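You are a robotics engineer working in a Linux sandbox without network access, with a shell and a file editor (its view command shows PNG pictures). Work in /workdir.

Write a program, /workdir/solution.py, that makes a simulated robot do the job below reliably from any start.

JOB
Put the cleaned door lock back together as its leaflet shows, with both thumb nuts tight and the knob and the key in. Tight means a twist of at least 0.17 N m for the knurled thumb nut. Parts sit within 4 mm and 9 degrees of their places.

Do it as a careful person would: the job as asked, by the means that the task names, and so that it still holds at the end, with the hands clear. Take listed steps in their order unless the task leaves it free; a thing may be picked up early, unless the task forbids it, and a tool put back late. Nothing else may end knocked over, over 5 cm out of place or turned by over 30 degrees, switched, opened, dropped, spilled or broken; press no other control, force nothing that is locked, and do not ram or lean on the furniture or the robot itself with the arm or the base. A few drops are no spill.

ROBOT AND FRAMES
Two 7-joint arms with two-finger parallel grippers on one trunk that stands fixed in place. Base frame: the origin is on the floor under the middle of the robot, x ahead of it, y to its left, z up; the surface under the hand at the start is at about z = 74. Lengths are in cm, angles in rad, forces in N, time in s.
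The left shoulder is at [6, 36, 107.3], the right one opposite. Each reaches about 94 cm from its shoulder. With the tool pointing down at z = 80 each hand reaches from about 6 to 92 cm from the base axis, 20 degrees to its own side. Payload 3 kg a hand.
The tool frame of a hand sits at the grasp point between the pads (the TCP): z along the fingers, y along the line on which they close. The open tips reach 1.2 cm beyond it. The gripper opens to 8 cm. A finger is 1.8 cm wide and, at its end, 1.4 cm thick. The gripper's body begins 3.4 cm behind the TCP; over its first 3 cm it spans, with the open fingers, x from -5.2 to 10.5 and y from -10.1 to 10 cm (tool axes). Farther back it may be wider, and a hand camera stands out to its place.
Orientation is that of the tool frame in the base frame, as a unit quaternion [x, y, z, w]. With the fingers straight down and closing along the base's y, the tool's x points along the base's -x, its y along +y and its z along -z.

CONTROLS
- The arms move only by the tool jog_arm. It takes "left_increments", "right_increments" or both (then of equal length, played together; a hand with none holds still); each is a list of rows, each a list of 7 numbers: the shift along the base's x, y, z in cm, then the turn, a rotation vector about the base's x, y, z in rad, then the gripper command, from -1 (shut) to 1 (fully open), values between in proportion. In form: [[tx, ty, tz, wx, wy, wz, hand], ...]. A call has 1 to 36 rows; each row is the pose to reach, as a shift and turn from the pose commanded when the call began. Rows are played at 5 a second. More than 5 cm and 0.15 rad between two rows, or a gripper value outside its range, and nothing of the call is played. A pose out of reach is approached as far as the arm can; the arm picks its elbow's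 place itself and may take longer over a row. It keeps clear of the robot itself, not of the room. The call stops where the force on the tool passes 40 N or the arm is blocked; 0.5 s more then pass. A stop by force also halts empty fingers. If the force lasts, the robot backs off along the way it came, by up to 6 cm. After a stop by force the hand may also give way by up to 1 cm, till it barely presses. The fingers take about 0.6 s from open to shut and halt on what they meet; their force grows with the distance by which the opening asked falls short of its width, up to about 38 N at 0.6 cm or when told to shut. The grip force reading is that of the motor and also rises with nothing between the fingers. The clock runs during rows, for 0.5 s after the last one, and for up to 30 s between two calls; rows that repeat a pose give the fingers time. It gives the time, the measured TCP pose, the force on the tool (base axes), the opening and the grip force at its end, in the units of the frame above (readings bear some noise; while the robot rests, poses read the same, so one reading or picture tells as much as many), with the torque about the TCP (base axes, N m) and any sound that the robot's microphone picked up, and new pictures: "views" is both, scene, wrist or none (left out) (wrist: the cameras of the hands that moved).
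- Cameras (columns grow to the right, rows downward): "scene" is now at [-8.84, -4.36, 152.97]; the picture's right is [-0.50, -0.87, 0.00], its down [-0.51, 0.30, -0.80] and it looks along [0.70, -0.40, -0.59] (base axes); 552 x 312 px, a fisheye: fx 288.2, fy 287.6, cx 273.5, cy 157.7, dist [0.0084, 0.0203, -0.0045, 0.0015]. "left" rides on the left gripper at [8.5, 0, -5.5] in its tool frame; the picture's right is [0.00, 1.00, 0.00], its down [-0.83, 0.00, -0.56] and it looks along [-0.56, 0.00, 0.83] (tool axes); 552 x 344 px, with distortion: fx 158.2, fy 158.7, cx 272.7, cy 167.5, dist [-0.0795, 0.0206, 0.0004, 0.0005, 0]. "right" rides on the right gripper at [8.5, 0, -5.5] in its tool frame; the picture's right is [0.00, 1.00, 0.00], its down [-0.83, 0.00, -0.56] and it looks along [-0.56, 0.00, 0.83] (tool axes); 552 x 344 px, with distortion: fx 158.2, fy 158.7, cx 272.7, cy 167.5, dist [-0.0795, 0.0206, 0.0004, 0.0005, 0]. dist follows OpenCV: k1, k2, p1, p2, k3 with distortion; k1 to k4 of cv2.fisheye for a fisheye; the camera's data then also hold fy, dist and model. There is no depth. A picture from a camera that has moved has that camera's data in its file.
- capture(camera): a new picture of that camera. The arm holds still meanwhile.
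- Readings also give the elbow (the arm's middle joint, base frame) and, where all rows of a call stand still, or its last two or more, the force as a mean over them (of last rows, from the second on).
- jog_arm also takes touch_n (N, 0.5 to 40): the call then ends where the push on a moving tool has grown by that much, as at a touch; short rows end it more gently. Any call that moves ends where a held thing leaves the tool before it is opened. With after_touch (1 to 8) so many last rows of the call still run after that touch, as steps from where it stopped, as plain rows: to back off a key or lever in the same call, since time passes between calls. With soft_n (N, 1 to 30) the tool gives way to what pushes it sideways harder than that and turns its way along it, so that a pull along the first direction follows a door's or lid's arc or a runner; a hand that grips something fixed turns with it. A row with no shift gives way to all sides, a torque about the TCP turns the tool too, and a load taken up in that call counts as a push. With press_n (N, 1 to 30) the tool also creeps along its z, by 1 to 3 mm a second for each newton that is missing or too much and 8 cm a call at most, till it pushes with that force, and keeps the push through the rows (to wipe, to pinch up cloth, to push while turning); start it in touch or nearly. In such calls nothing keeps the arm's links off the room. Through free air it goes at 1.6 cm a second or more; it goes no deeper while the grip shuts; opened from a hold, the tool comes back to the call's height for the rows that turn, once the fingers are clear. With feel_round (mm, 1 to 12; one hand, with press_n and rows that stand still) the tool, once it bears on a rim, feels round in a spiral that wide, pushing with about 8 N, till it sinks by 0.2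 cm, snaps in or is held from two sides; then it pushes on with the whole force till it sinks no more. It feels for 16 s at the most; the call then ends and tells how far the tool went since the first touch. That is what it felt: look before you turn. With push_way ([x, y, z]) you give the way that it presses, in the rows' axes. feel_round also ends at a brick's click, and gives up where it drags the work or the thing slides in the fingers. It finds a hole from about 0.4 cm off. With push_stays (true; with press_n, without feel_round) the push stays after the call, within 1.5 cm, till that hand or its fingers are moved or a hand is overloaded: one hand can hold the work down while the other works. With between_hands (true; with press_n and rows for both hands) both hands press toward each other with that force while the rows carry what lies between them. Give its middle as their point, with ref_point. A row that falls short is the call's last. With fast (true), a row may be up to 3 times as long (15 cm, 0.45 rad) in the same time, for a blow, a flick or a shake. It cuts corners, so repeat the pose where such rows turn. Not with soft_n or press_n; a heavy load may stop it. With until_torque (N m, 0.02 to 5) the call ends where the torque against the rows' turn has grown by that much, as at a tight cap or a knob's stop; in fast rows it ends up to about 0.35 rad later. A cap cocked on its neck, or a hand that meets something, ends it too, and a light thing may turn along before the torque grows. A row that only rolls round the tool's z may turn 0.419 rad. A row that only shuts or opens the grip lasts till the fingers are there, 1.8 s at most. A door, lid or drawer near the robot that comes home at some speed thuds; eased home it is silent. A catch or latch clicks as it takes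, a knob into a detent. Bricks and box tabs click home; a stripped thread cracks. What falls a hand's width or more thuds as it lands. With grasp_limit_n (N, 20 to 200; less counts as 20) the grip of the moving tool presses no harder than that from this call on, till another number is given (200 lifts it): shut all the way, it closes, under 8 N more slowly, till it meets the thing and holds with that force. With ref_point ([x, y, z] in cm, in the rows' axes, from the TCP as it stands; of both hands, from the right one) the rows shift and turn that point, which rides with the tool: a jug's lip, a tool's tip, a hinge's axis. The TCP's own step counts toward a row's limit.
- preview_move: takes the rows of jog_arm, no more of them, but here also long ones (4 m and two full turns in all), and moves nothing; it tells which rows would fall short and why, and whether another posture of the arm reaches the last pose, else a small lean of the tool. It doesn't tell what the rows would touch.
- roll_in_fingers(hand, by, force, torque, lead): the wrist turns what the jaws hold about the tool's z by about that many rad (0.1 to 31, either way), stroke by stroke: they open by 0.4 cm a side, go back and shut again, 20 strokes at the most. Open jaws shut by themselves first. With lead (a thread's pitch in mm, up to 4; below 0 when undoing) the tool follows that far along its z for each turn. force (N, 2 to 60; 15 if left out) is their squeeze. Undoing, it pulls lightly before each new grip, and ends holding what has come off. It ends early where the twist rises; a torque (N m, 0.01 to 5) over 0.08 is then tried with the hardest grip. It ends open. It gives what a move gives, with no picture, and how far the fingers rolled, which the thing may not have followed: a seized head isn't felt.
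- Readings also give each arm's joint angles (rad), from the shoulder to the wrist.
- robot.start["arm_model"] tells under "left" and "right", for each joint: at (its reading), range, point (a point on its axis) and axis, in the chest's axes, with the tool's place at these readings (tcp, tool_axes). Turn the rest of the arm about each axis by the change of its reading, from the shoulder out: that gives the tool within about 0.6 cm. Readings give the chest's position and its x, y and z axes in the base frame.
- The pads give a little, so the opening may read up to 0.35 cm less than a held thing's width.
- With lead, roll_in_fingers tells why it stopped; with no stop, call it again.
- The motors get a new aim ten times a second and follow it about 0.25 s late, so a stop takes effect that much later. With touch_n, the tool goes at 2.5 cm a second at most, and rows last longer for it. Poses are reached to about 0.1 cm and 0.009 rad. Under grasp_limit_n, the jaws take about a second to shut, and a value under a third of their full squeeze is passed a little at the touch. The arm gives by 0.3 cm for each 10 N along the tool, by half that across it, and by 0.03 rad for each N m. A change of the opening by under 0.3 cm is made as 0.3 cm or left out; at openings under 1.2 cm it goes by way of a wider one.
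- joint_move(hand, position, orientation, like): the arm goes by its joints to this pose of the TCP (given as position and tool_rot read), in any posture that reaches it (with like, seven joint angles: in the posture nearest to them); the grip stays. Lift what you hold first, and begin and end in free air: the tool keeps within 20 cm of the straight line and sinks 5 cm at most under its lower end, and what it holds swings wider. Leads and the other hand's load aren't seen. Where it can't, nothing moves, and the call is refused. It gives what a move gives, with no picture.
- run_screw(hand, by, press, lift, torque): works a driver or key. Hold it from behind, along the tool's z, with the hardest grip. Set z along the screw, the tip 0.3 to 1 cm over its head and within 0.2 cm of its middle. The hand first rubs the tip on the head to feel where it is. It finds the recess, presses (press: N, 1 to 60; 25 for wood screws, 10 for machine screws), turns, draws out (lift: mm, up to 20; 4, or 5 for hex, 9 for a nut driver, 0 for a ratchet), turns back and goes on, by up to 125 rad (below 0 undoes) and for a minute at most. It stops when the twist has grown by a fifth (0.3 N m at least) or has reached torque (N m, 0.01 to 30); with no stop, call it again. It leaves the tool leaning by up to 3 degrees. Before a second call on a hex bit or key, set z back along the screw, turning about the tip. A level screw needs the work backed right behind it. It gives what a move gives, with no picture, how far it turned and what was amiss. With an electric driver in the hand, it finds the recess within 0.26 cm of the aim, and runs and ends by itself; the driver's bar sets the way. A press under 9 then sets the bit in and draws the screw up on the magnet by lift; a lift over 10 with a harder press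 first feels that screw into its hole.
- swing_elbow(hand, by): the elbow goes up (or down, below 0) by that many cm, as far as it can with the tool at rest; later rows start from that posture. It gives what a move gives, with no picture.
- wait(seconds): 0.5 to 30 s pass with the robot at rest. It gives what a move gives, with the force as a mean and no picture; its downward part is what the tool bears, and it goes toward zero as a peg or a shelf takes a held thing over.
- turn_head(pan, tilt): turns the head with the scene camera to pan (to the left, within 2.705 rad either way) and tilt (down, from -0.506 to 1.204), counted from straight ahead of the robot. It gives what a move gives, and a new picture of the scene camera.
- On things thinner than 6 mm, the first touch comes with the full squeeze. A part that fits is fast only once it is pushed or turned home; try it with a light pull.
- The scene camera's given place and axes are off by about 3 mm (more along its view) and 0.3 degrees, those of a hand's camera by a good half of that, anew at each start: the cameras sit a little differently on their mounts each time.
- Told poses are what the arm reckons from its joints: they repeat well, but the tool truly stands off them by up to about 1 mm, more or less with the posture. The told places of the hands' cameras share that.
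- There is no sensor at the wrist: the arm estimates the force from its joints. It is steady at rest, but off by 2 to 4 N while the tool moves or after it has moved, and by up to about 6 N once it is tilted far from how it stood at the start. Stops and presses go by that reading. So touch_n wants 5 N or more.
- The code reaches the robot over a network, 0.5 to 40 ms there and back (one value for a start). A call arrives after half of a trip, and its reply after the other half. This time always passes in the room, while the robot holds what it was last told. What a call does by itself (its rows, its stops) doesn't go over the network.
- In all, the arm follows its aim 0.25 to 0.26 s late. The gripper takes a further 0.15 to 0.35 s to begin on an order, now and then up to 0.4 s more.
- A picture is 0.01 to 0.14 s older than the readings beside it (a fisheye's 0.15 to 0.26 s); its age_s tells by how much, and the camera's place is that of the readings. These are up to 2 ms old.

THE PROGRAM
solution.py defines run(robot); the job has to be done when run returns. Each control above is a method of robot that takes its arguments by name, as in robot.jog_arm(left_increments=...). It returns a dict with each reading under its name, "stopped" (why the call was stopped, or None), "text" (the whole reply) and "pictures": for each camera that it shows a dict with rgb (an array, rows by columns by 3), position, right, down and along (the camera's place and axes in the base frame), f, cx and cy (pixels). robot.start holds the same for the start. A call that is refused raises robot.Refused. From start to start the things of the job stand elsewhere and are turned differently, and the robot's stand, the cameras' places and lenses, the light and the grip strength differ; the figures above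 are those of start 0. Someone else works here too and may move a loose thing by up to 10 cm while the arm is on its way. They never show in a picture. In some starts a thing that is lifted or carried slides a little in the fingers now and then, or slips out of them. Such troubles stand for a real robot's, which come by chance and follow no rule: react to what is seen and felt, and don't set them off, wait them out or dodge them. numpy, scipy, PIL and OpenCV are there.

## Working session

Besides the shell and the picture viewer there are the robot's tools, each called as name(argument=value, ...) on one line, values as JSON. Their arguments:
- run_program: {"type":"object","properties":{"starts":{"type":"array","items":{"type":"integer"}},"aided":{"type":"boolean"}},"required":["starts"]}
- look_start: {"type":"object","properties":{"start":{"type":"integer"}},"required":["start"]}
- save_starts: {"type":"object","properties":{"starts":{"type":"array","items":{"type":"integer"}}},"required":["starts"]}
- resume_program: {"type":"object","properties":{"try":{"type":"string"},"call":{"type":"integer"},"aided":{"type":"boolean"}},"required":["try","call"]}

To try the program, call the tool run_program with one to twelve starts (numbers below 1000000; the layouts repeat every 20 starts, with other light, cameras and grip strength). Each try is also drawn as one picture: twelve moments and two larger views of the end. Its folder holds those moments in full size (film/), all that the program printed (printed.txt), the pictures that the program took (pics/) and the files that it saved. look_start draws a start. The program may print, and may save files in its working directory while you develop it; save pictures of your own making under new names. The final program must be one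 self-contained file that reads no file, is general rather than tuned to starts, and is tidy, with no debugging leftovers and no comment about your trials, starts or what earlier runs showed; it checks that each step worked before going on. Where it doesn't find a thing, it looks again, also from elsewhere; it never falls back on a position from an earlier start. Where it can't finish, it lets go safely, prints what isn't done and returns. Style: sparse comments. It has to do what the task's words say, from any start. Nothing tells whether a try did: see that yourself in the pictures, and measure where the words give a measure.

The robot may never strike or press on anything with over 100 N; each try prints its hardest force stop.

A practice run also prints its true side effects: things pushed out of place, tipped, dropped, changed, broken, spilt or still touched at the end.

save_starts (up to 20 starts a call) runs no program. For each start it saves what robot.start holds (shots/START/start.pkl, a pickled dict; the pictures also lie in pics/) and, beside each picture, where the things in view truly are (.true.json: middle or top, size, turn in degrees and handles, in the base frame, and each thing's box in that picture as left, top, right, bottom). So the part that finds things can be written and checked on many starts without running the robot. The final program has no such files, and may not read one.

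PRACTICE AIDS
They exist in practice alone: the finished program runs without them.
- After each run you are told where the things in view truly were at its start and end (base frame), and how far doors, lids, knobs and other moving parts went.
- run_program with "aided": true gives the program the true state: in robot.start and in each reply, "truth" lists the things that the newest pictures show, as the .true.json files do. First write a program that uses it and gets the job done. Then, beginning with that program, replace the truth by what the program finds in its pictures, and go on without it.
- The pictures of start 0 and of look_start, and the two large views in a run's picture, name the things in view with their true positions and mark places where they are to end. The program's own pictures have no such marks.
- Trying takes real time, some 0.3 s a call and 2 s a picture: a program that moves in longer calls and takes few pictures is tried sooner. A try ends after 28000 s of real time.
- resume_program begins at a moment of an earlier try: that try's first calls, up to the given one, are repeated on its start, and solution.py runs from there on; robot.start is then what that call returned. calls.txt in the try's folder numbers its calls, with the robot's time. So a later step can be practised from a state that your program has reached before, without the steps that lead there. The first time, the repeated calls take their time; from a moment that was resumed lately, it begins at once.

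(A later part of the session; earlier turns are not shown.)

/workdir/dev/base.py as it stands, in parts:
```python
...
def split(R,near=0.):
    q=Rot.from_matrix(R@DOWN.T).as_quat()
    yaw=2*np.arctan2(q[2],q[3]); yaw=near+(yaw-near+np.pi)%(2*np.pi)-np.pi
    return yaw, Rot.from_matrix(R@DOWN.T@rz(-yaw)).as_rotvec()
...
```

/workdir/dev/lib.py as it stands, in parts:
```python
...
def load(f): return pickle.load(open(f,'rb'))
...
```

View /workdir/tmp/o.png

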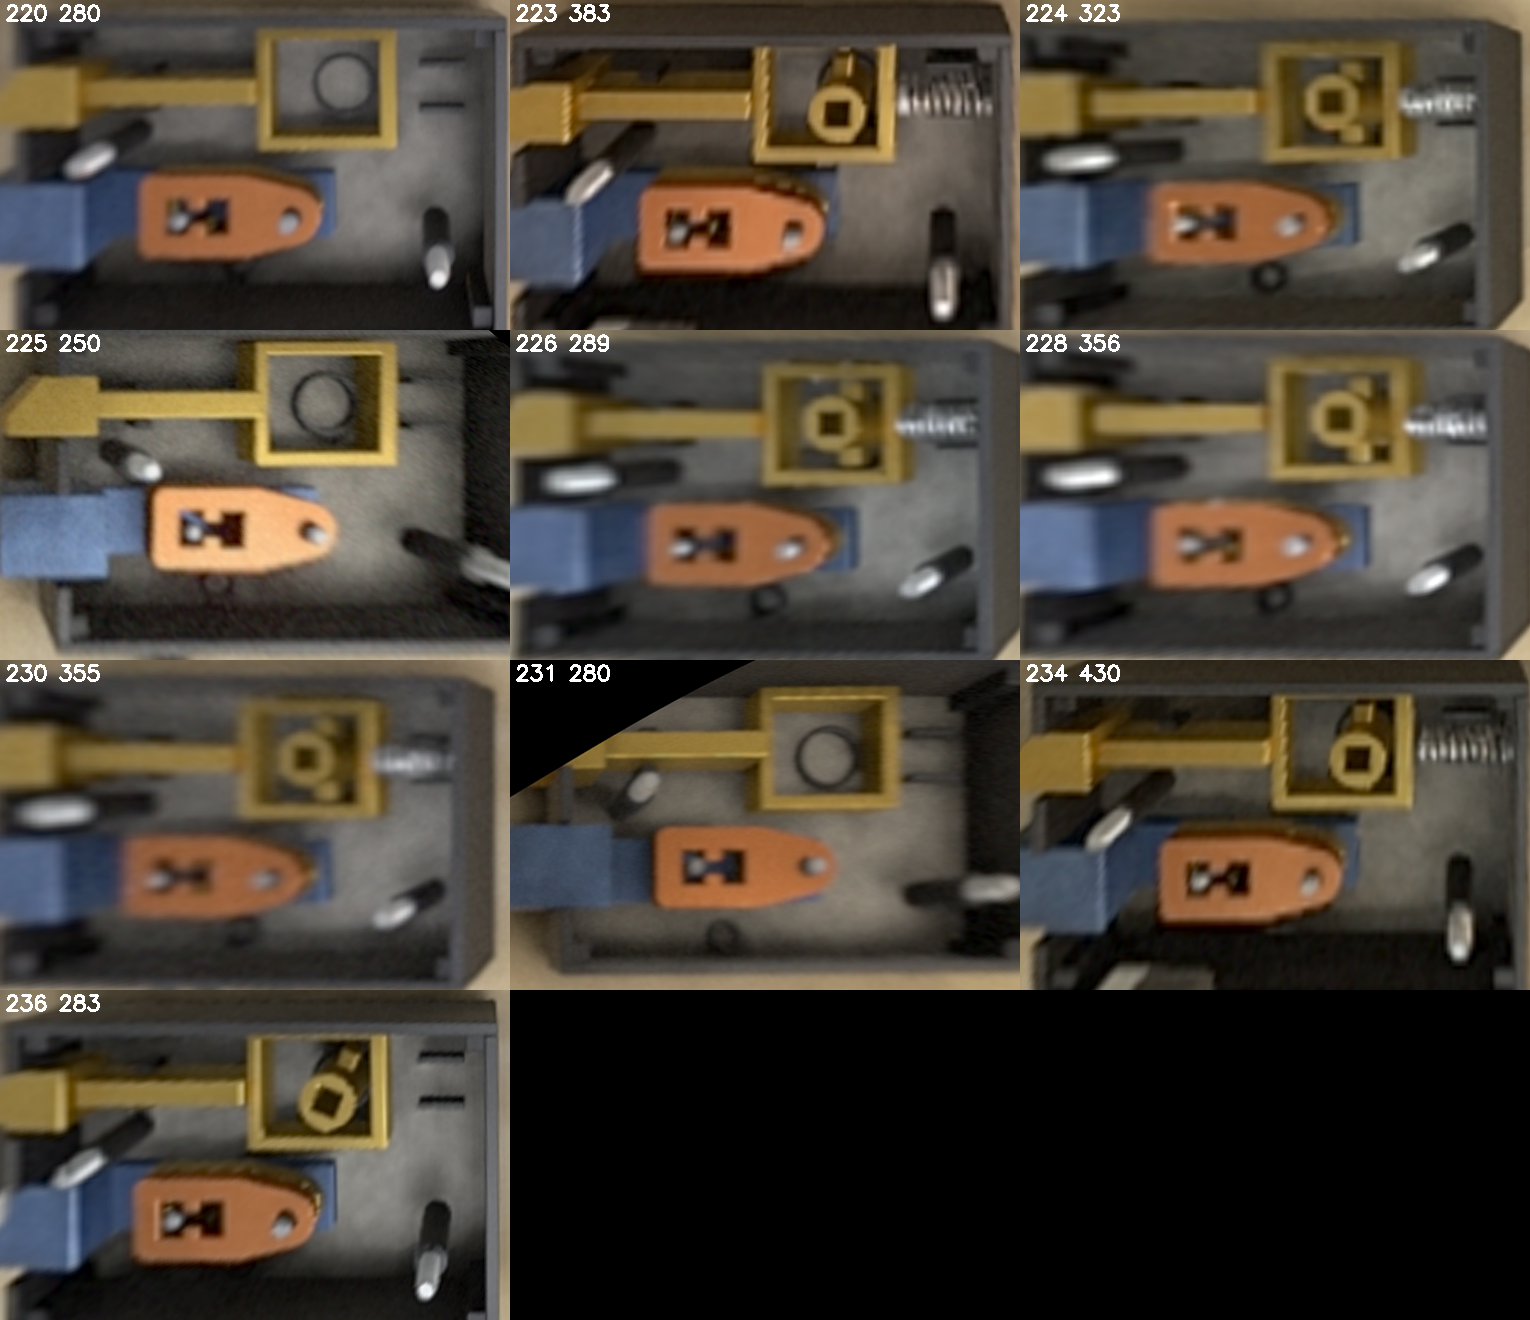

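```bash
cd /workdir && python - <<'E'
import cv2,numpy as np,json
ims=[]
for n in (250,258,263,269,277,281,287,291,295,300,321,325):
    f=f'runs/033_start225/pics/{n:03d}_right'
    im=cv2.imread(f+'.png'); j=json.load(open(f+'.json'))
    cv2.putText(im,f"{n} {np.round(j['position'],1)}",(5,20),0,.6,(0,0,255),2); ims.append(im)
cv2.imwrite('tmp/p.png',np.vstack([np.hstack(ims[i:i+3]) for i in range(0,12,3)]))
E
```

```text
(no output)
```

View /workdir/tmp/p.png

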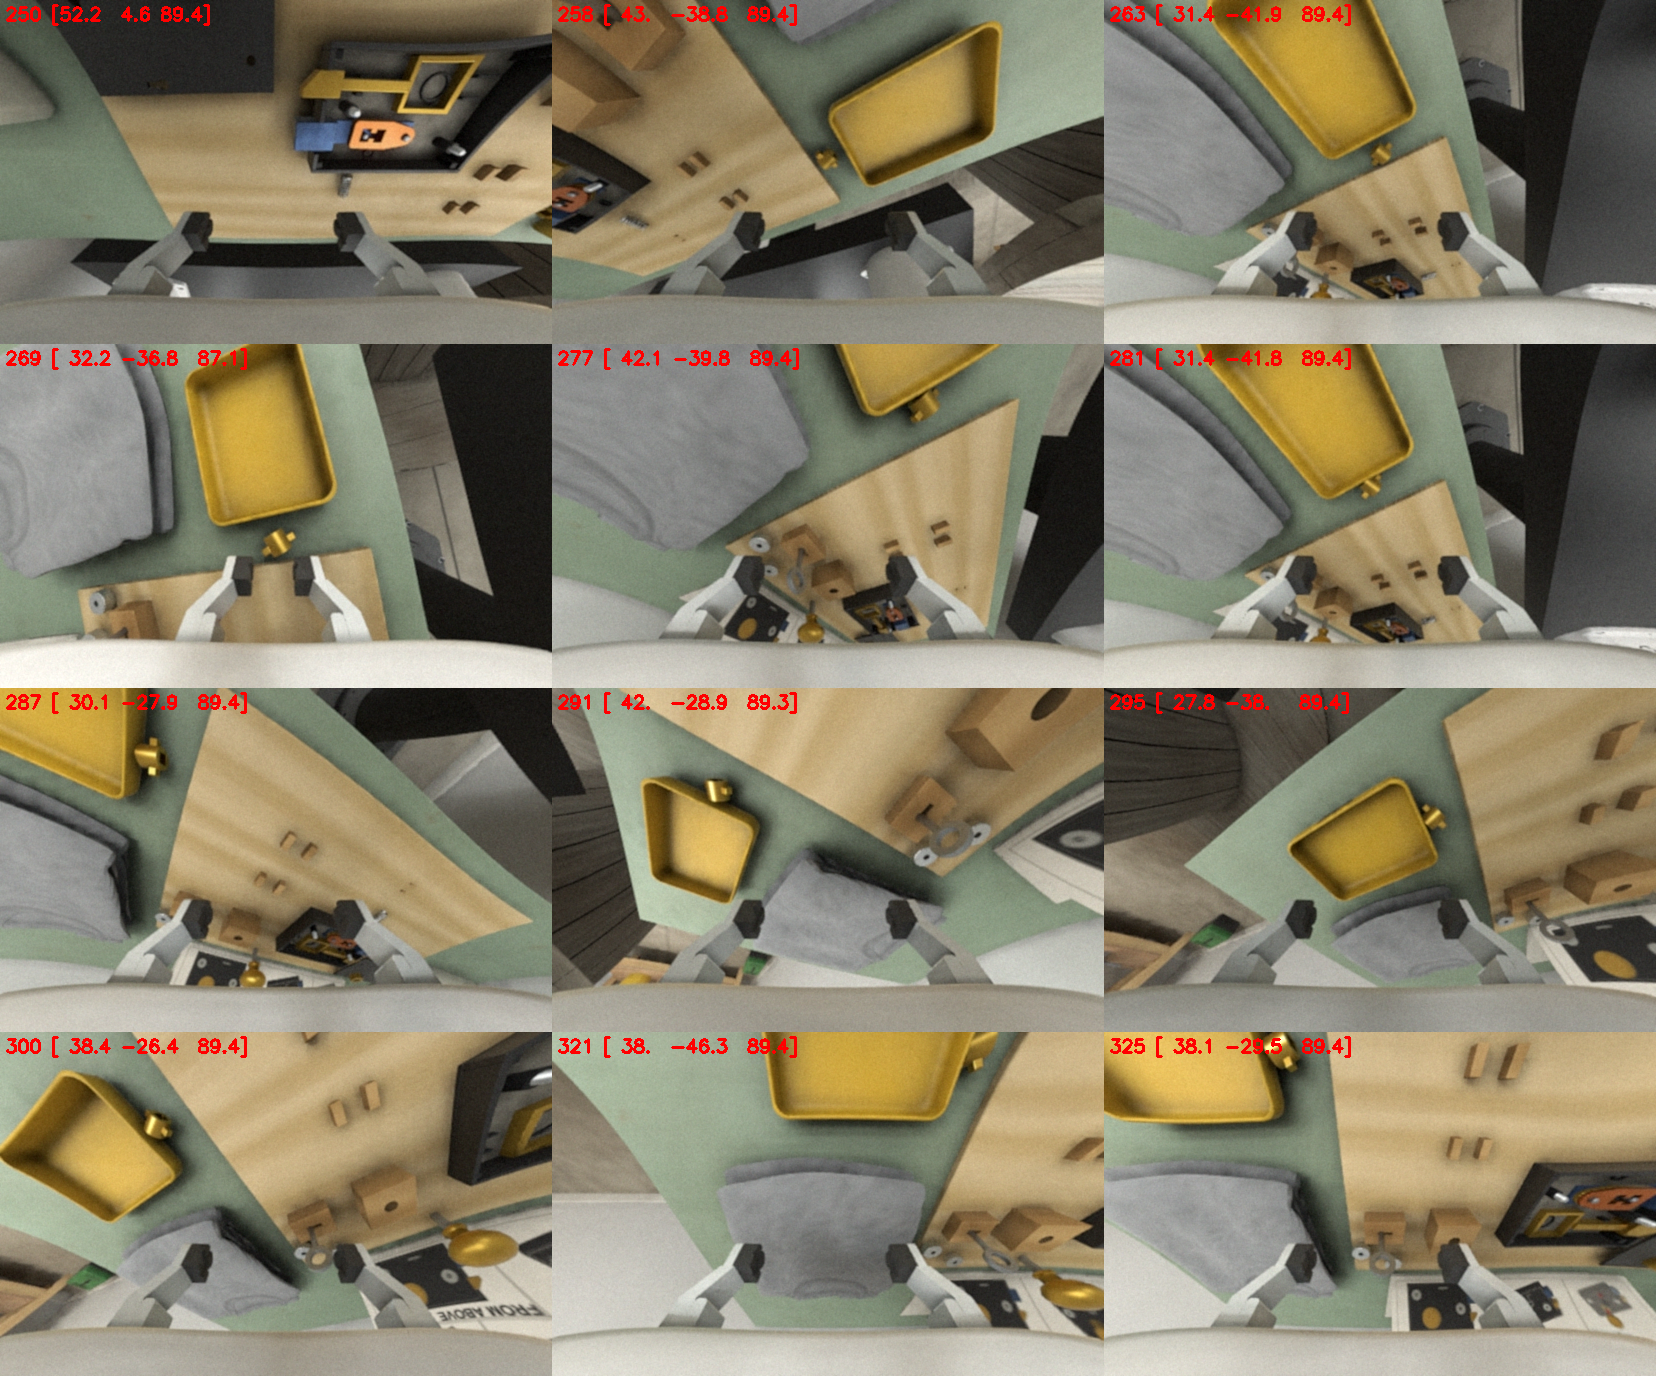

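```bash
cd /workdir && cat src/f_scene.py
```

```text
class Heights:
    """How high things stand over each spot of the table."""

    CELL, LOW, SIZE = 0.1, np.array([-52, -36]), (1040, 760)

    def __init__(self, values=None):
        self.values = np.full(self.SIZE, TABLE, np.float32) if values is None else values
        self.widened = {}

    @classmethod
    def cells(cls, points):
        cells = np.rint((points[..., :2] - cls.LOW) / cls.CELL).astype(int)
        return tuple(np.clip(cells[..., i], 0, cls.SIZE[i] - 1) for i in (0, 1))

    def adding(self, things):
        values = self.values.copy()
        for shape, pose in things:
            points = apply(pose, shape.shell)
            np.maximum.at(values, self.cells(points), np.float32(points[:, 2]))
        return Heights(values)

    def at(self, points, margin=0.0):
        if margin not in self.widened:
            disk = cv2.getStructuringElement(cv2.MORPH_ELLIPSE, (2 * round(abs(margin) / self.CELL) + 1,) * 2)
            self.widened[margin] = (cv2.dilate if margin > 0 else cv2.erode)(self.values, disk)
        return self.widened[margin][self.cells(points)]

    def gap(self, points, margin=0.0):
        return (points[:, 2] - self.at(points, margin)).min()

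    def gaps(self, piece, tools, openings, margin):
        points = hand_points()[piece]
        spread, wide, clear = (0, 0.25 + 2 * margin, 0.15 + margin) if piece == "body" else (0.5, margin, 0.05)
        local = points + spread * np.reshape(openings, (-1, 1, 1)) * np.sign(points) * Y
        placed = local @ tools[:, :3, :3].transpose(0, 2, 1) + tools[:, None, :3, 3]
        return (placed[..., 2] - self.at(placed, wide)).min(1) - clear

    def room(self, tool, opening, margin, fingers=True):
        """How far the hand could come down before it is too near to something."""
        pieces = hand_points() if fingers else ["body"]
        return min(self.gaps(piece, tool[None], opening, margin)[0] for piece in pieces)

    def fits(self, tools, openings, margin):
        """At which of many poses the hand has room."""
        free = np.ones(len(tools), bool)
        for piece in hand_points():
            free[free] = self.gaps(piece, tools[free], openings[free], margin) > 0
        return free


class Search:
    """Looks for a part in some views, at the spots that are allowed. Its findings are poses with their merit."""

    def __init__(self, scene, part, views, hull, allowed, blockers, wide=False, astray=False):
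        self.scene, self.part, self.shape, self.views, self.hull = scene, part, part.shape, views, hull
        self.allowed, self.blockers, self.wide, self.astray = allowed, blockers, wide, astray
        self.effort = 3 if astray else 1
        movable = [other for other in scene.parts if other.tall or not other.fitted]
        self.solid = scene.bare.adding([(HOLDERS, HOME), *scene.things(*movable)])

    def centre(self, pose):
        return apply(pose, self.shape.centre)

    def refined(self, pose, play=FREE):
        centre = self.centre(pose)
        seeing = [view for view in self.views if sample(view.unblocked, view.project(centre[None]))[0] > 0.5]
        seeing = sorted(seeing, key=lambda view: np.linalg.norm(view.eye - centre))[:6 if self.astray else 4]
        near = [(other, at) for other, at in self.blockers
                if np.linalg.norm(apply(at, other.centre) - centre) < other.radius + self.shape.radius + 6]
        pose, support = fit(self.shape, pose, seeing, play, others=near, reaches=(5, 3.5, 2.5, 1.5, 1.5))
        pose = self.part.righted(pose)
        return pose, support + self.credit(pose, seeing, near)

    def credit(self, pose, seeing, near):
        """What speaks for a pose besides its edges: its colour, and that it is likely, possible and in sight."""
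        scene, part, shape = self.scene, self.part, self.shape
        centre, skin = self.centre(pose), apply(pose, shape.skin)
        colour = self.hull.match(shape, pose[None, :3, :3], centre[None])[0]
        on_cover = part.tall and pose[2, 2] > 0.995 and abs(pose[2, 3] - RIM) < 0.3
        likely = part.on_stand(pose) or self.astray and (on_cover or scene.sits(part, pose))
        sunk = max(0, -scene.bare.gap(skin) - 0.15)
        sunk += 0 if likely else 3 * np.mean(skin[:, 2] < self.solid.at(skin, -0.3) - 0.4)
        top = apply(pose, shape.centre + shape.probes[0][np.argsort(shape.probes[1] @ pose[2, :3])[-50:]])
        hidden = max(0, (0.5 if likely else 0.85) - np.any([view.sees(top, near) for view in seeing], 0).mean())
        smooth = 1 - max(view.coils(pose, near) for view in self.views) if shape is SPRING and not self.wide else 0
        barred = scene.by_leaflet[Heights.cells(centre)] or not self.allowed(centre)
        return 0.5 * colour + 0.15 * likely - sunk - 1.2 * hidden - 0.3 * smooth - barred

    def guesses(self, expected, found):
        """Poses worth refining. A wide search spends only a few on any one spot."""
        part = self.part
        guesses = [pose for pose in (*expected, part.stand, self.scene.place(part) if self.astray else None)
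                   if pose is not None and self.allowed(self.centre(pose))]
        for pose in found:
            if len(guesses) == (11 if self.wide else 9 * self.effort):
                break
            crowd = sum(np.linalg.norm(self.centre(pose) - self.centre(other)) < 5 for other in guesses)
            if not (self.wide and crowd > 3) and all(part.apart(pose, other) > 0.6 for other in guesses):
                guesses.append(pose)
        return guesses

    def levelled(self, best):
        """A part that seems to lie almost level mostly does so altogether."""
        part, shape, (pose, merit) = self.part, self.shape, best
        up = pose[:3, 2] * np.sign(pose[2, 2])
        if angle(up, Z) > rad(14):
            return best
        level, other = self.refined(twisted(pose, np.r_[0, 0, 0, rotvec(aligning(up, Z))], self.centre(pose)), UPRIGHT)
        ground = part.stand[2, 3] if part.on_stand(level) else self.scene.bare.at(apply(level, shape.skin)).max()
        afloat = apply(level, shape.corners)[:, 2].min() - ground
        if abs(afloat) < 0.25:
            level = self.refined(shifted(level, -afloat * Z), LEVEL)[0]
        return (level, other) if other > merit - (0.2 if shape in (KNOB, NUT) else 0.05) else best

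    def best(self, *expected):
        shape, rng = self.shape, np.random.default_rng(0)
        lifts, toppled = ((0, 0.4, 1, 2.3), 0.6) if self.astray else ((0, 0, 1), 0.3)
        count = 800 if self.wide else 300 * self.effort
        found = self.hull.search(shape, self.scene.bare.at, self.allowed, count, lifts, toppled)
        best = max([*map(self.refined, self.guesses(expected, found)), self.refined(found[0], FREE / 1000)], key=SCORE)
        if self.part.tall and not self.part.on_stand(best[0]):
            head = Z * (shape.high[2] - 1.2)
            swivelled = [other for pose in (best[0], found[0]) for other in self.hull.swivel(shape, pose, head)]
            best = max([best, *map(self.refined, swivelled)], key=SCORE)
        for _ in range(6 * self.effort):
            twist = rng.normal(size=6) * np.repeat([0.25, min(0.3, 0.4 / shape.radius)], 3)
            best = max(best, self.refined(twisted(best[0], twist, self.centre(best[0]))), key=SCORE)
        for flip in (spins(axis, 2, shape.centre)[1] for axis in (X, Y)):
            best = max(best, self.refined(best[0] @ flip), key=SCORE)
        return self.levelled(best)


class Scene:
    """What lies where, in the board's frame. lock is the pose of the case, which stands loose."""

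    def __init__(self):
        self.parts, self.lock = lock_parts(), HOME
        self.bare = Heights()
        corners = Heights.cells(np.array([BOARD.low, BOARD.high]))
        self.bare.values[tuple(slice(low, high + 1) for low, high in corners)] = 0
        self.mark_surroundings(np.zeros(Heights.SIZE, bool))

    @property
    def loose(self):
        return [part for part in self.parts if not part.fitted]

    def named(self, name):
        return next(part for part in self.parts if part.name == name)

    def place(self, part):
        return self.lock @ part.place

    def things(self, *but):
        return [(CASE, self.lock)] + [(p.shape, p.pose) for p in self.parts if p.pose is not None and p not in but]

    def blockers(self, *but):
        return self.things(*but) + [(HOLDERS, HOME), (BOARD, HOME)]

    def heights(self, *but, hopeful=False):
        return (self.low_sided if hopeful else self.fixed).adding(self.things(*but))

    def move_lock(self, lock):
        for part in self.parts:
            if part.fitted:
                part.pose = lock @ inv(self.lock) @ part.pose
        self.lock = lock

    def mark_surroundings(self, around):
        """Things behind the board count as leaning back like the leaflet; those beside it as high, or low in hope."""
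        x, y = np.meshgrid(*[low + Heights.CELL * np.arange(size) for low, size in zip(Heights.LOW, Heights.SIZE)],
                           indexing="ij")
        behind = around & (y > BOARD.high[1]) & (np.abs(x) < BOARD.high[0] + 3)
        depth = np.cumsum(ndimage.maximum_filter1d(behind, 31, axis=0), axis=1) * Heights.CELL
        self.around, self.by_leaflet = around, ndimage.distance_transform_edt(depth == 0) * Heights.CELL < 1.6
        ground, beside = np.where(depth > 0, TABLE + 2.1 * depth, self.bare.values), around & ~behind
        self.fixed, self.low_sided = (
            Heights(np.float32(np.where(beside, np.maximum(ground, height), ground))).adding([(HOLDERS, HOME)])
            for height in (7.5, 2.0))

    def map_surroundings(self, views, cell=0.4):
        """Marks where large things cover the table beside and behind the board."""
        high = Heights.LOW + Heights.CELL * np.array(Heights.SIZE)
        hull = Hull(views, "table", np.r_[Heights.LOW, TABLE], np.r_[high, TABLE + 0.1], cell)
        x, y = hull.grid[:, :, 0, 0], hull.grid[:, :, 0, 1]
        covered = (hull.values[..., 0] < 0.03) & (y > BOARD.low[1] - 1)
        covered &= (np.abs(x) > BOARD.high[0] + 0.8) | (y > BOARD.high[1] + 0.8)
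        covered = ndimage.binary_closing(np.pad(covered, 12, "edge"), np.ones((4, 4)))
        covered = ndimage.binary_opening(covered, np.ones((12, 12)))[12:-12, 12:-12]
        self.mark_surroundings(cv2.resize(np.uint8(covered), Heights.SIZE[::-1], interpolation=cv2.INTER_NEAREST) > 0)

    def hull(self, part, views, low, high, cell, astray=False):
        """Where the part's material shows, known things aside. A part astray may lie in or on other things."""
        top = 4.0 + 3.4 * part.tall + 2.0 * astray
        hull = Hull(views, part.material, np.r_[low, TABLE], np.r_[high, top], cell, None if astray else part.shape)
        hull.values[self.by_leaflet[Heights.cells(hull.grid)]] = 0
        if astray:
            known = Heights().adding(self.things(part, *[p for p in self.parts if p.material != part.material])[1:])
            hull.values[hull.grid[..., 2] < known.at(hull.grid, 0.2)] = 0
        else:
            hull.values[Heights().adding(self.things(part)).at(hull.grid, 0.5) > TABLE + 0.01] = 0
        return hull

    def survey(self, views, parts, sought=None):
        """Finds the parts anew in views of the whole board: large ones first, and of the small ones that sought."""
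        for part in parts:
            part.pose, part.sure = None, False
        for part in sorted(parts, key=lambda p: (p.stand is None, -max(p.shape.radius, 2), p is not sought, -p.least)):
            def allowed(points):
                free = ~self.around[Heights.cells(points)] & (self.bare.at(points, 9.0) > TABLE / 2)
                for spot in part.not_at:
                    free &= np.linalg.norm(points[..., :2] - spot[:2], axis=-1) > 1.5
                return free

            hull = self.hull(part, views, BOARD.low[:2] - 11, BOARD.high[:2] + 11, 0.3)
            part.pose, part.merit = Search(self, part, views, hull, allowed, self.blockers(part), wide=True).best()

    def inspect(self, part, views, astray=False):
        """The pose of a part near where it is thought to be, and how well that explains the views."""
        spot, reach = part.centre[:2], 7 if astray else 3

        def allowed(points):
            return np.linalg.norm(points[..., :2] - spot, axis=-1) < reach

        span = part.shape.radius + reach
        evidence = views, self.hull(part, views, spot - span, spot + span, 0.2, astray), allowed, self.blockers(part)
        pose, merit = Search(self, part, *evidence, astray=astray).best(part.pose)
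        if part.shape is SPRING and not astray and Search(self, self.named("first nut"), *evidence).best()[1] > merit:
            return pose, 0.0
        # In the keyhole the key's bit doesn't show, but it can lie only one way.
        seen = apply(inv(self.place(part)) @ pose, [(0, 0, 0), (1, 0, 0)])
        if part.shape is KEY and np.linalg.norm(seen[0]) < 1 and seen[1, 0] < seen[0, 0]:
            pose = pose @ spins(Z, 2)[1]
        return pose, merit

    def gone(self, part, views):
        """Whether the views should show the part where it is thought to be, and don't."""
        points = part.shape.probes[0] + part.shape.centre
        points, shares = apply(part.pose, points[part.shape.paints(points)]), []
        for view in views:
            seen = view.sees(points, self.blockers())
            if seen.sum() >= 15 and np.linalg.norm(view.eye - part.centre) < 28:
                shares.append(sample(view.colours[part.material], view.project(points[seen])).mean())
        return bool(shares) and max(shares) < 0.12

    def follow_lock(self, views):
        """Finds the case again, where it was or elsewhere; tells whether it did."""
        def refined(guess, reaches=(5, 3, 2, 1.5)):
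            others = [(part.shape, guess @ inv(self.lock) @ part.pose if part.fitted else part.pose)
                      for part in self.parts if part.pose is not None]
            return fit(CASE, guess, views, LEVEL, others=others, reaches=reaches)

        def borne_out(lock):
            things = [(CASE, lock)] + [(part.shape, lock @ part.place) for part in self.parts if part.fitted]
            return sum(fit(*thing, views, LEVEL / 30, others=[other for other in things if other is not thing])[1]
                       for thing in things)

        best = refined(self.lock)
        if best[1] < 0.45:
            guesses = [guess for view in views for guess in case_guesses(view, 20, 4)
                       if guess[:3, 0] @ self.lock[:3, 0] > 0]
            best = max([best] + [refined(guess, (9, 7, 5, 3, 2, 1.5)) for guess in guesses], key=SCORE)
        for _ in range(3):
            support = best[1]
            best = max([best] + [refined(best[0] @ frame(0.35 * way)) for way in (X, -X, Y, -Y)], key=SCORE)
            if best[1] < support + 0.01:
                break
        if best[1] > 0.25:
            far = np.abs(apply(best[0], CASE.corners) - apply(self.lock, CASE.corners)).max() > 2
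            self.move_lock(max((best[0] @ spin for spin in spins(Z, 2)), key=borne_out) if far else best[0])
        return best[1] > 0.25

    def check_seat(self, part, views):
        """Finds how a part lies at its place; tells whether it sits there as it should."""
        place, others = self.place(part), self.blockers(part)
        starts = [place @ frame(along * X) for along in ((0, 0.35, -0.35) if part.shape in BOLTS else (0,))]
        level = max((fit(part.shape, start, views, LEVEL, others=others) for start in starts), key=SCORE)
        free = max((fit(part.shape, guess, views, others=others) for guess in (part.pose, level[0])), key=SCORE)
        pose, support = level if level[1] > min(0.45, free[1] - 0.05) else free
        if support > (0.4 if part.fitted else 0.25):
            part.pose = pose
        if part.shape is SPRING and max(view.coils(pose, others) for view in views) < 0.5:
            return False
        return support > 0.2 and self.sits(part, pose)

    def sits(self, part, pose):
        """Whether a pose is near enough to the part's place. The knob's heading doesn't show once it is in."""
        place, shape = self.place(part), part.shape
        off = apply(pose, shape.centre) - apply(place, shape.centre)
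        turned = np.linalg.norm(twist_between(place, part.nearest(pose, place))[3:5 if shape is KNOB else 6])
        height, limit = (0.13, rad(2.5)) if shape is COVER else (0.3, rad(10 if shape.radius < 2.3 else 7))
        return np.hypot(*off[:2]) < 0.27 + 0.08 * part.tall and abs(off[2]) < height and turned < limit
```

```bash
cd /workdir; ls -d runs/*_start{5,25,45,65,85,105,125,145,165,185,205} 2>/dev/null; for d in runs/*_start{5,25,45,65,85,105,125,145,165,185,205}; do [ -d $d ] && echo $d $(grep -i "follower" $d/printed.txt | cut -c1-100 | head -4 | tr '\n' '|'); done; python - <<'E'
import cv2,numpy as np,json,glob
d='runs/033_start236'; c=np.array([50.25,-9.1,76.8]); out=[]
for f in sorted(glob.glob(d+'/pics/*right.json')):
    n=int(f.split('/')[-1][:3])
    if n<255: continue
    j=json.load(open(f)); p=np.array(j['position']); R=np.c_[j['right'],j['down'],j['along']]
    if np.linalg.norm((p-c)[:2])>12 or p[2]>93: continue
    im=cv2.imread(f[:-4]+'png'); g=np.stack(np.meshgrid(np.linspace(3,-3,150),np.linspace(3,-3,150),[0],indexing='ij'),-1)[:,:,0]+c
    l=(g-p)@R; x,y=l[...,0]/l[...,2],l[...,1]/l[...,2]; q=x*x+y*y; k=1+q*(j['dist'][0]+q*j['dist'][1])
    w=cv2.remap(im,np.float32(j['cx']+j['f']*x*k),np.float32(j['cy']+j['fy']*y*k),cv2.INTER_CUBIC)
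    w=(255*(w/255.)**.7).astype(np.uint8); cv2.putText(w,str(n),(3,14),0,.5,(255,255,255),1); out.append(w)
out+=[out[0]*0]*(-len(out)%10)
cv2.imwrite('tmp/q.png',np.vstack([np.hstack(out[i:i+10]) for i in range(0,len(out),10)]))
E
sed -n 1,200p src/d_arm.py | grep -n "def \|class " ; grep -n "class View" -A40 src/c_vision.py | head -70
```

```text
runs/008_start25
runs/014_start45
runs/015_start45
runs/024_start65
runs/026_start105
runs/028_start145
runs/029_start165
runs/008_start25
runs/014_start45
runs/015_start45
runs/024_start65
runs/026_start105
runs/028_start145 the grip on the follower failed|the grip on the follower failed|
runs/029_start165
7:def camera_at(point, yaw, pitch=0.0):
13:class Arm:
19:    def __init__(self, robot, side):
33:    def pose(self):
37:    def aim(self):
40:    def in_base(self, pose):
43:    def read(self, reply):
44:        def own(name):
51:    def chain(self, joints):
61:    def solve(self, pose, joints):
75:    def posture(self, pose, caution=1.0):
95:    def strain(self, tools):
102:    def sweep(self, joints, count):
106:    def order(self, control, **arguments):
112:    def swing_to(self, pose):
122:    def straighten(self, clear):
134:    def off(self, pose):
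138:    def take_stock(self):
143:    def follow(self, poses, **options):
159:    def line_to(self, pose, step=3.0, start=None):
165:    def way_to(self, goal, step):
176:    def move(self, pose, step=3.0, rest=1, **options):
179:    def settle(self, pose, within=0.035):
190:    def set_opening(self, opening):
194:    def roll(self, **options):
199:    def look(self):
7:class View:
8-    """A picture from a hand's camera, with the state of that hand."""
9-
10-    def __init__(self, picture, arm):
11-        self.arm, self.told_tool, self.hand = arm, arm.told, hand_boxes(arm.width)
12-        self.rgb, self.lens = picture["rgb"], picture["dist"]
13-        self.focal, self.middle = np.array([picture["f"], picture["fy"]]), np.array([picture["cx"], picture["cy"]])
14-        axes = Rotation.from_matrix(np.c_[picture["right"], picture["down"], picture["along"]]).as_matrix()
15-        self.told = frame(picture["position"], axes)
16-
17-    @property
18-    def pose(self):
19-        return inv(self.arm.origin) @ self.told @ self.arm.mount
20-
21-    @property
22-    def tool(self):
23-        return inv(self.arm.origin) @ self.told_tool @ self.arm.offset
24-
25-    @property
26-    def eye(self):
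27-        return self.pose[:3, 3]
28-
29-    def project(self, points):
30-        local = apply(inv(self.pose), points)
31-        x, y = (np.clip(local[..., i] / np.maximum(local[..., 2], 1e-3), -3, 3) for i in (0, 1))
32-        k1, k2, p1, p2, k3 = self.lens
33-        square = x * x + y * y
34-        scale = 1 + square * (k1 + square * (k2 + square * k3))
35-        return self.middle + self.focal * np.stack([x * scale + 2 * p1 * x * y + p2 * (square + 2 * x * x),
36-                                                    y * scale + 2 * p2 * x * y + p1 * (square + 2 * y * y)], -1)
37-
38-    def frames(self, pixels):
39-        return np.all((pixels > 3) & (pixels < [self.rgb.shape[1] - 4, 0.8 * self.rgb.shape[0]]), -1)
40-
41-    def behind_fingers(self, points):
42-        start = apply(inv(self.tool), points)[:, None]
43-        rays = apply(inv(self.tool), self.eye) - start + 1e-9
44-        a, b = (self.hand[:6, 0] - 0.05 - start) / rays, (self.hand[:6, 1] + 0.05 - start) / rays
45-        return np.any(np.maximum(np.minimum(a, b).max(2), 0) < np.maximum(a, b).min(2), 1)
46-
47-    def sees(self, points, things):
```

View /workdir/tmp/q.png

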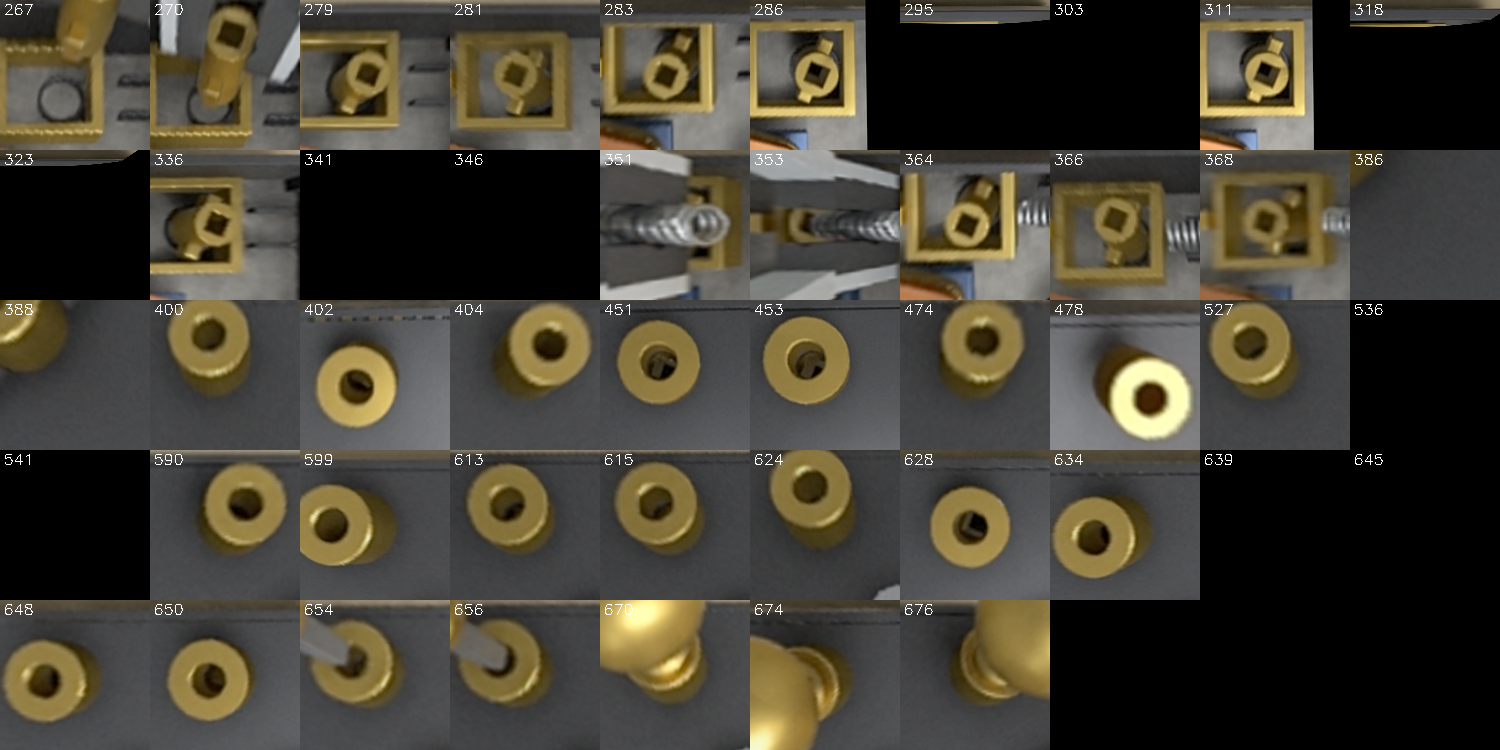

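```bash
cd /workdir && grep -n "^def calibrate" -A48 src/c_*.py | cut -d- -f3- | head -70; grep -n "^def fit" -A45 src/c_vision.py | cut -d- -f2-; grep -n "^FREE\|^LEVEL\|^UPRIGHT\|^CAMERA\|^TABLE\|^RIM\|^FOLLOWER\|^TALLEST" -A1 src/*.py; sed -n 1,135p src/d_arm.py; cat runs/033_start236/pics/279_right.json | tr -d ' \n'; nproc
```

```text
src/c_vision.py:214:def calibrate(arm, views, lock, others):
    """From views of the case: how an arm's camera and fingers sit, how soft its pictures are and where the lock is."""
    results = []
    for shift in np.vstack([np.zeros(3), 0.35 * np.eye(3), -0.35 * np.eye(3)]):
        arm.mount = frame(shift)
        results.append((*fit(CASE, lock, views, LEVEL, others=others, reaches=(6, 4, 3, 2), arm=arm), arm.mount))
    seen, _, arm.mount = max(results, key=SCORE)
    seen, support = fit(CASE, seen, views, LEVEL, others=others, reaches=(2, 1.5, 1.5), arm=arm)
    stripes = np.array([(0.88, y, z) for y in (-5.47, -4.97, 4.97, 5.47) for z in np.linspace(-0.4, 0.8, 8)])
    for _ in range(3):
        errors = []
        for view in views:
            pixels = view.project(apply(view.tool, stripes))
            offsets, strength = view.nearest_edges(pixels, np.tile(X[:2], (len(pixels), 1)), 2.5)
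            errors.append(np.where(strength > 0.3, offsets, np.nan).reshape(4, -1))
        aside = np.nanmean(np.nanmedian(np.hstack(errors), 1)) * np.linalg.norm(CAMERA) / views[0].focal[0]
        arm.offset = arm.offset @ frame(Y * aside)
    arm.origin, arm.sharpening = arm.origin @ seen @ inv(lock), float(2 * ramp(-support, -0.6, -0.45))
    return support


def case_guesses(view, span, count, cell=0.25):
    """Poses at which a view from above shows something like the case: a dark rim with light around it."""
    line = np.arange(-span, span, cell)
    grid = np.stack(np.meshgrid(line, line, [RIM / 2], indexing="ij"), -1)[:, :, 0]
    dark = sample(view.showing("black")[..., 0], view.project(grid))
    near = np.stack(np.meshgrid(*[np.arange(-11, 11.1, cell)] * 2, indexing="ij"), -1)
    guesses = []
    for yaw in np.arange(0, np.pi, rad(6)):
        out = (np.abs(near @ turn(Z * yaw)[:2, :2]) - CASE.high[:2]).max(2)
        rim, around = (out < 0) & (out > -0.8), (out > 0.8) & (out < 2)
        response = cv2.filter2D(dark, -1, rim / rim.sum() - around / around.sum())
        for at in np.argwhere((response > 0.3) & (response == ndimage.maximum_filter(response, 25))):
            guesses.append((response[tuple(at)], grid[tuple(at)] * [1, 1, 0], yaw))
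    guesses = sorted(guesses, key=lambda guess: -guess[0])[:count]
    return [frame(spot, turn(Z * (yaw + flip))) for _, spot, yaw in guesses for flip in (0, np.pi)]
140:def fit(shape, pose, views, play=FREE, axes=np.eye(3), others=(), reaches=(4, 3, 2, 1.5, 1.5), about=None, arm=None):
    """Moves a shape till its edges lie on those in the views; returns its pose and the share of edges that do.

    play is the doubt in the pose, as shifts along and turns about axes through the shape's point about.
    Given an arm, its camera's seat is fitted too.
    """
    basis = np.kron(np.eye(2), axes)
    doubt = np.r_[play, MOUNT_PLAY] if arm else play
    gone, support = np.zeros(len(doubt)), 0.0
    for reach in reaches:
        matches = []
        for view in views:
            points, normals = view.outline(shape, pose, others)
            if len(points):
                pixels = view.project(apply(pose, points))
                offsets, strength = view.nearest_edges(pixels, normals, reach)
                matches.append((view, points, normals, pixels + offsets[:, None] * normals, strength))
        if not matches:
            return pose, 0.0
        for _ in range(3):
            centre, rows, errors = apply(pose, shape.centre if about is None else about), [], []
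            for view, points, normals, targets, _ in matches:
                placed = apply(pose, points)
                pixels = view.project(placed)
                slope = np.sum((view.project(placed + 0.01 * np.eye(3)[:, None]) - pixels) * normals, 2).T / 0.01
                row = np.c_[slope, np.cross(placed - centre, slope)] @ basis
                if arm:
                    own = np.c_[slope, np.cross(placed - view.eye, slope)] @ np.kron(np.eye(2), view.pose[:3, :3])
                    row = np.c_[row, -own]
                rows.append(row * doubt)
                errors.append(np.sum((targets - pixels) * normals, 1))
            rows, errors = np.vstack(rows), np.concatenate(errors)
            strength = np.concatenate([match[4] for match in matches])
            weighted = rows.T * strength ** 2 / (1 + (4 * errors / reach) ** 2)
            step = np.linalg.solve(weighted @ rows + np.eye(len(doubt)), weighted @ errors - gone)
            gone += step
            pose = twisted(pose, basis @ (step * doubt)[:6], centre)
            if arm:
                arm.mount = arm.mount @ twisted(np.eye(4), (step * doubt)[6:], np.zeros(3))
        support = float(np.mean(strength * np.exp(-(errors / 0.7) ** 2)))
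    return pose, support


def spindle_heading(view, pose):
    """The knob's pose turned about its axis so that its spindle, drawn on a plain ground, best matches a view."""
    pixels, tip = np.argwhere(view.unblocked > 0)[:, ::-1], pose[:3, 3]
src/b_shapes.py:8:TABLE, TALLEST, HOME = -0.9, 7.2, np.eye(4)
src/b_shapes.py-9-KNOB_HOLDER, KEY_HOLDER = (14.8, 3.2), (22.6, 3.2)
--
src/b_shapes.py:39:FOLLOWER = Shape(
src/b_shapes.py-40-    Prism(0, 1.58, disc(0, 0, 0.82), box(-0.4, 0.4, -0.4, 0.4)),
--
src/c_vision.py:134:FREE = np.array([3, 3, 3, 1, 1, 1.0])
src/c_vision.py:135:UPRIGHT = np.array([3, 3, 3, 1e-5, 1e-5, 1])
src/c_vision.py:136:LEVEL = np.array([3, 3, 1e-5, 1e-5, 1e-5, 1])
src/c_vision.py-137-MOUNT_PLAY = np.array([0.2, 0.2, 0.2, 0.004, 0.004, 0.004])
--
src/d_arm.py:4:CAMERA, TIPS = np.array([8.5, 0, -5.5]), 1.3
src/d_arm.py-5-


WORK_SPOT = (45, -5, 74.9)
CAMERA, TIPS = np.array([8.5, 0, -5.5]), 1.3


def camera_at(point, yaw, pitch=0.0):
    """The tool pose that puts the hand's camera at a point."""
    axes = tool_axes(yaw, pitch)
    return frame(point - axes @ CAMERA, axes)


class Arm:
    """One arm with its hand camera. Its poses are in the board's frame, which it takes to lie at origin.

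    mount and offset are how the camera and the fingers stand off their told places.
    """

    def __init__(self, robot, side):
        self.robot, self.side = robot, side
        self.outward = 1 if side == "left" else -1
        model = robot.start["arm_model"][side]
        chest = frame(robot.start["chest position"], np.array(robot.start["chest axes"]).T)
        self.zero, self.limits = np.array(model["at"]), np.array(model["range"])
        self.pivots, self.axes = apply(chest, model["point"]), unit(np.array(model["axis"]) @ chest[:3, :3].T)
        self.zero_pose = chest @ frame(model["tcp"], Rotation.from_matrix(np.array(model["tool_axes"]).T).as_matrix())
        self.mount, self.offset, self.origin = np.eye(4), np.eye(4), frame(WORK_SPOT)
        self.sharpening, self.calibrated, self.cramped = 0.0, False, False
        self.read(robot.start)
        self.commanded, self.opening = self.told, 8.0

    @property
    def pose(self):
        return inv(self.origin) @ self.told @ self.offset

    @property
    def aim(self):
        return inv(self.origin) @ self.commanded @ self.offset

    def in_base(self, pose):
        return self.origin @ pose @ inv(self.offset)

    def read(self, reply):
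        def own(name):
            return np.array(reply[f"{self.side}_{name}"])

        self.told = frame(own("position"), Rotation.from_quat(own("tool_rot")).as_matrix())
        self.joints, self.width, self.force = own("joint angles"), float(own("width")), own("contact_force")
        return reply

    def chain(self, joints):
        """The tool's pose, and each joint's pivot and axis."""
        moved, pivots, axes = np.eye(4), [], []
        for pivot, axis, by in zip(self.pivots, self.axes, joints - self.zero):
            pivots.append(apply(moved, pivot))
            axes.append(moved[:3, :3] @ axis)
            spin = turn(axis * by)
            moved = moved @ frame(pivot - spin @ pivot, spin)
        return moved @ self.zero_pose, np.array(pivots), np.array(axes)

    def solve(self, pose, joints):
        """Joint angles for a pose, with the third joint left as it is."""
        joints, free = np.array(joints, float), [0, 1, 3, 4, 5, 6]
        for _ in range(25):
            at, pivots, axes = self.chain(joints)
            error = np.r_[(pose[:3, 3] - at[:3, 3]) / 30, cv2.Rodrigues(pose[:3, :3] @ at[:3, :3].T)[0].ravel()]
            if np.abs(error).max() < 1e-3:
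                joints[6] = (joints[6] - self.limits[6].mean() + np.pi) % (2 * np.pi) - np.pi + self.limits[6].mean()
                return joints
            jacobian = np.c_[np.cross(axes, at[:3, 3] - pivots) / 30, axes][free]
            step = np.linalg.solve(jacobian @ jacobian.T + 1e-4 * np.eye(6), jacobian @ error)
            joints[free] += step * min(1, 0.6 / np.abs(step).max())
        return None

    def posture(self, pose, caution=1.0):
        """A posture clear of the joints' ends, with the elbow up and not out toward the room."""
        pose = self.in_base(pose)
        to = pose[:3, 3] - self.pivots[0]
        heading = np.arctan2(to[1], to[0]) * self.axes[0, 2]
        guess = np.array([heading, 0.4, 0, 2.2, 0, 0.6, 0])
        guess[6] = rotvec(inv(self.chain(guess)[0]) @ pose)[2]
        for swing in (0, 0.3, -0.3, 0.6, -0.6, 0.9, -0.9):
            guess[2] = swing
            joints = self.solve(pose, guess)
            if joints is None:
                if swing == 0:
                    return None
                continue
            margin = np.minimum(joints - self.limits[:, 0], self.limits[:, 1] - joints)
            elbow_out = (self.chain(joints)[1][3, 1] - self.pivots[0, 1]) * self.outward
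            if np.all(margin + 0.1 * (1 - caution) > [0.1, 0.1, 0.1, 0.015, 0.1, 0.1, 0.25]) and elbow_out < 3.5:
                return joints
        return None

    def strain(self, tools):
        """How near the wrist would come to the ends of its turn, from 0 to 1, for many poses."""
        tools = self.in_base(tools)
        to = tools[..., :3, 3] - self.pivots[0]
        wrist = (np.arctan2(to[..., 1], to[..., 0]) + np.arctan2(tools[..., 0, 1], tools[..., 1, 1])) * self.axes[0, 2]
        return ramp(wrapped(wrist - self.limits[6].mean()), np.pi - 1.3, np.pi)

    def sweep(self, joints, count):
        """The tool's poses while each joint turns evenly to a new posture."""
        return inv(self.origin) @ [self.chain(between)[0] for between in np.linspace(self.joints, joints, count)]

    def order(self, control, **arguments):
        try:
            return getattr(self.robot, control)(**arguments)
        except self.robot.Refused as refusal:
            raise Trouble(f"the {self.side} arm refuses: {refusal}") from None

    def swing_to(self, pose):
        joints, pose = self.posture(pose, 0), self.in_base(pose)
        if joints is None:
            raise Trouble(f"the {self.side} arm can't reach that far")
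        reply = self.read(self.order("joint_move", hand=self.side, position=pose[:3, 3].tolist(), like=joints.tolist(),
                                     orientation=Rotation.from_matrix(pose[:3, :3]).as_quat().tolist()))
        self.commanded = self.told if reply["stopped"] else pose
        if reply["stopped"]:
            raise Trouble(f"the {self.side} arm was stopped: {reply['stopped']}")

    def straighten(self, clear):
        """Takes out, above a height, the twist that the upper arm has gathered. A folded arm bears less of it."""
        for height in (clear + 6, clear + 3, clear + 1.3):
            raised = shifted(self.aim, Z * max(0, height - self.aim[2, 3]))
            joints = self.posture(raised, 0)
            if joints is not None:
                twisted_too_far = abs(joints[2] - self.joints[2]) > (0.3 if joints[3] > 2.8 else 0.8)
                if twisted_too_far and not self.move(raised, 4.5, rest=0):
                    if lowest_of_hand(self.sweep(joints, 20), np.full(20, self.width)).min() > clear - 1.2:
                        self.swing_to(raised)
                return

    def off(self, pose):
        """How far the tool is from a pose, a tenth of a radian counting as a centimetre."""
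{"position":[45.27,-1.81,89.28],"right":[-0.0016,1.0,0.0043],"down":[0.8256,-0.0011,0.5642],"along":[0.5642,0.0045,-0.8256],"f":158.2,"cx":272.7,"cy":167.5,"fy":158.7,"dist":[-0.0795,0.0206,0.0004,0.0005,0],"model":"radial","age_s":0.03}2
```

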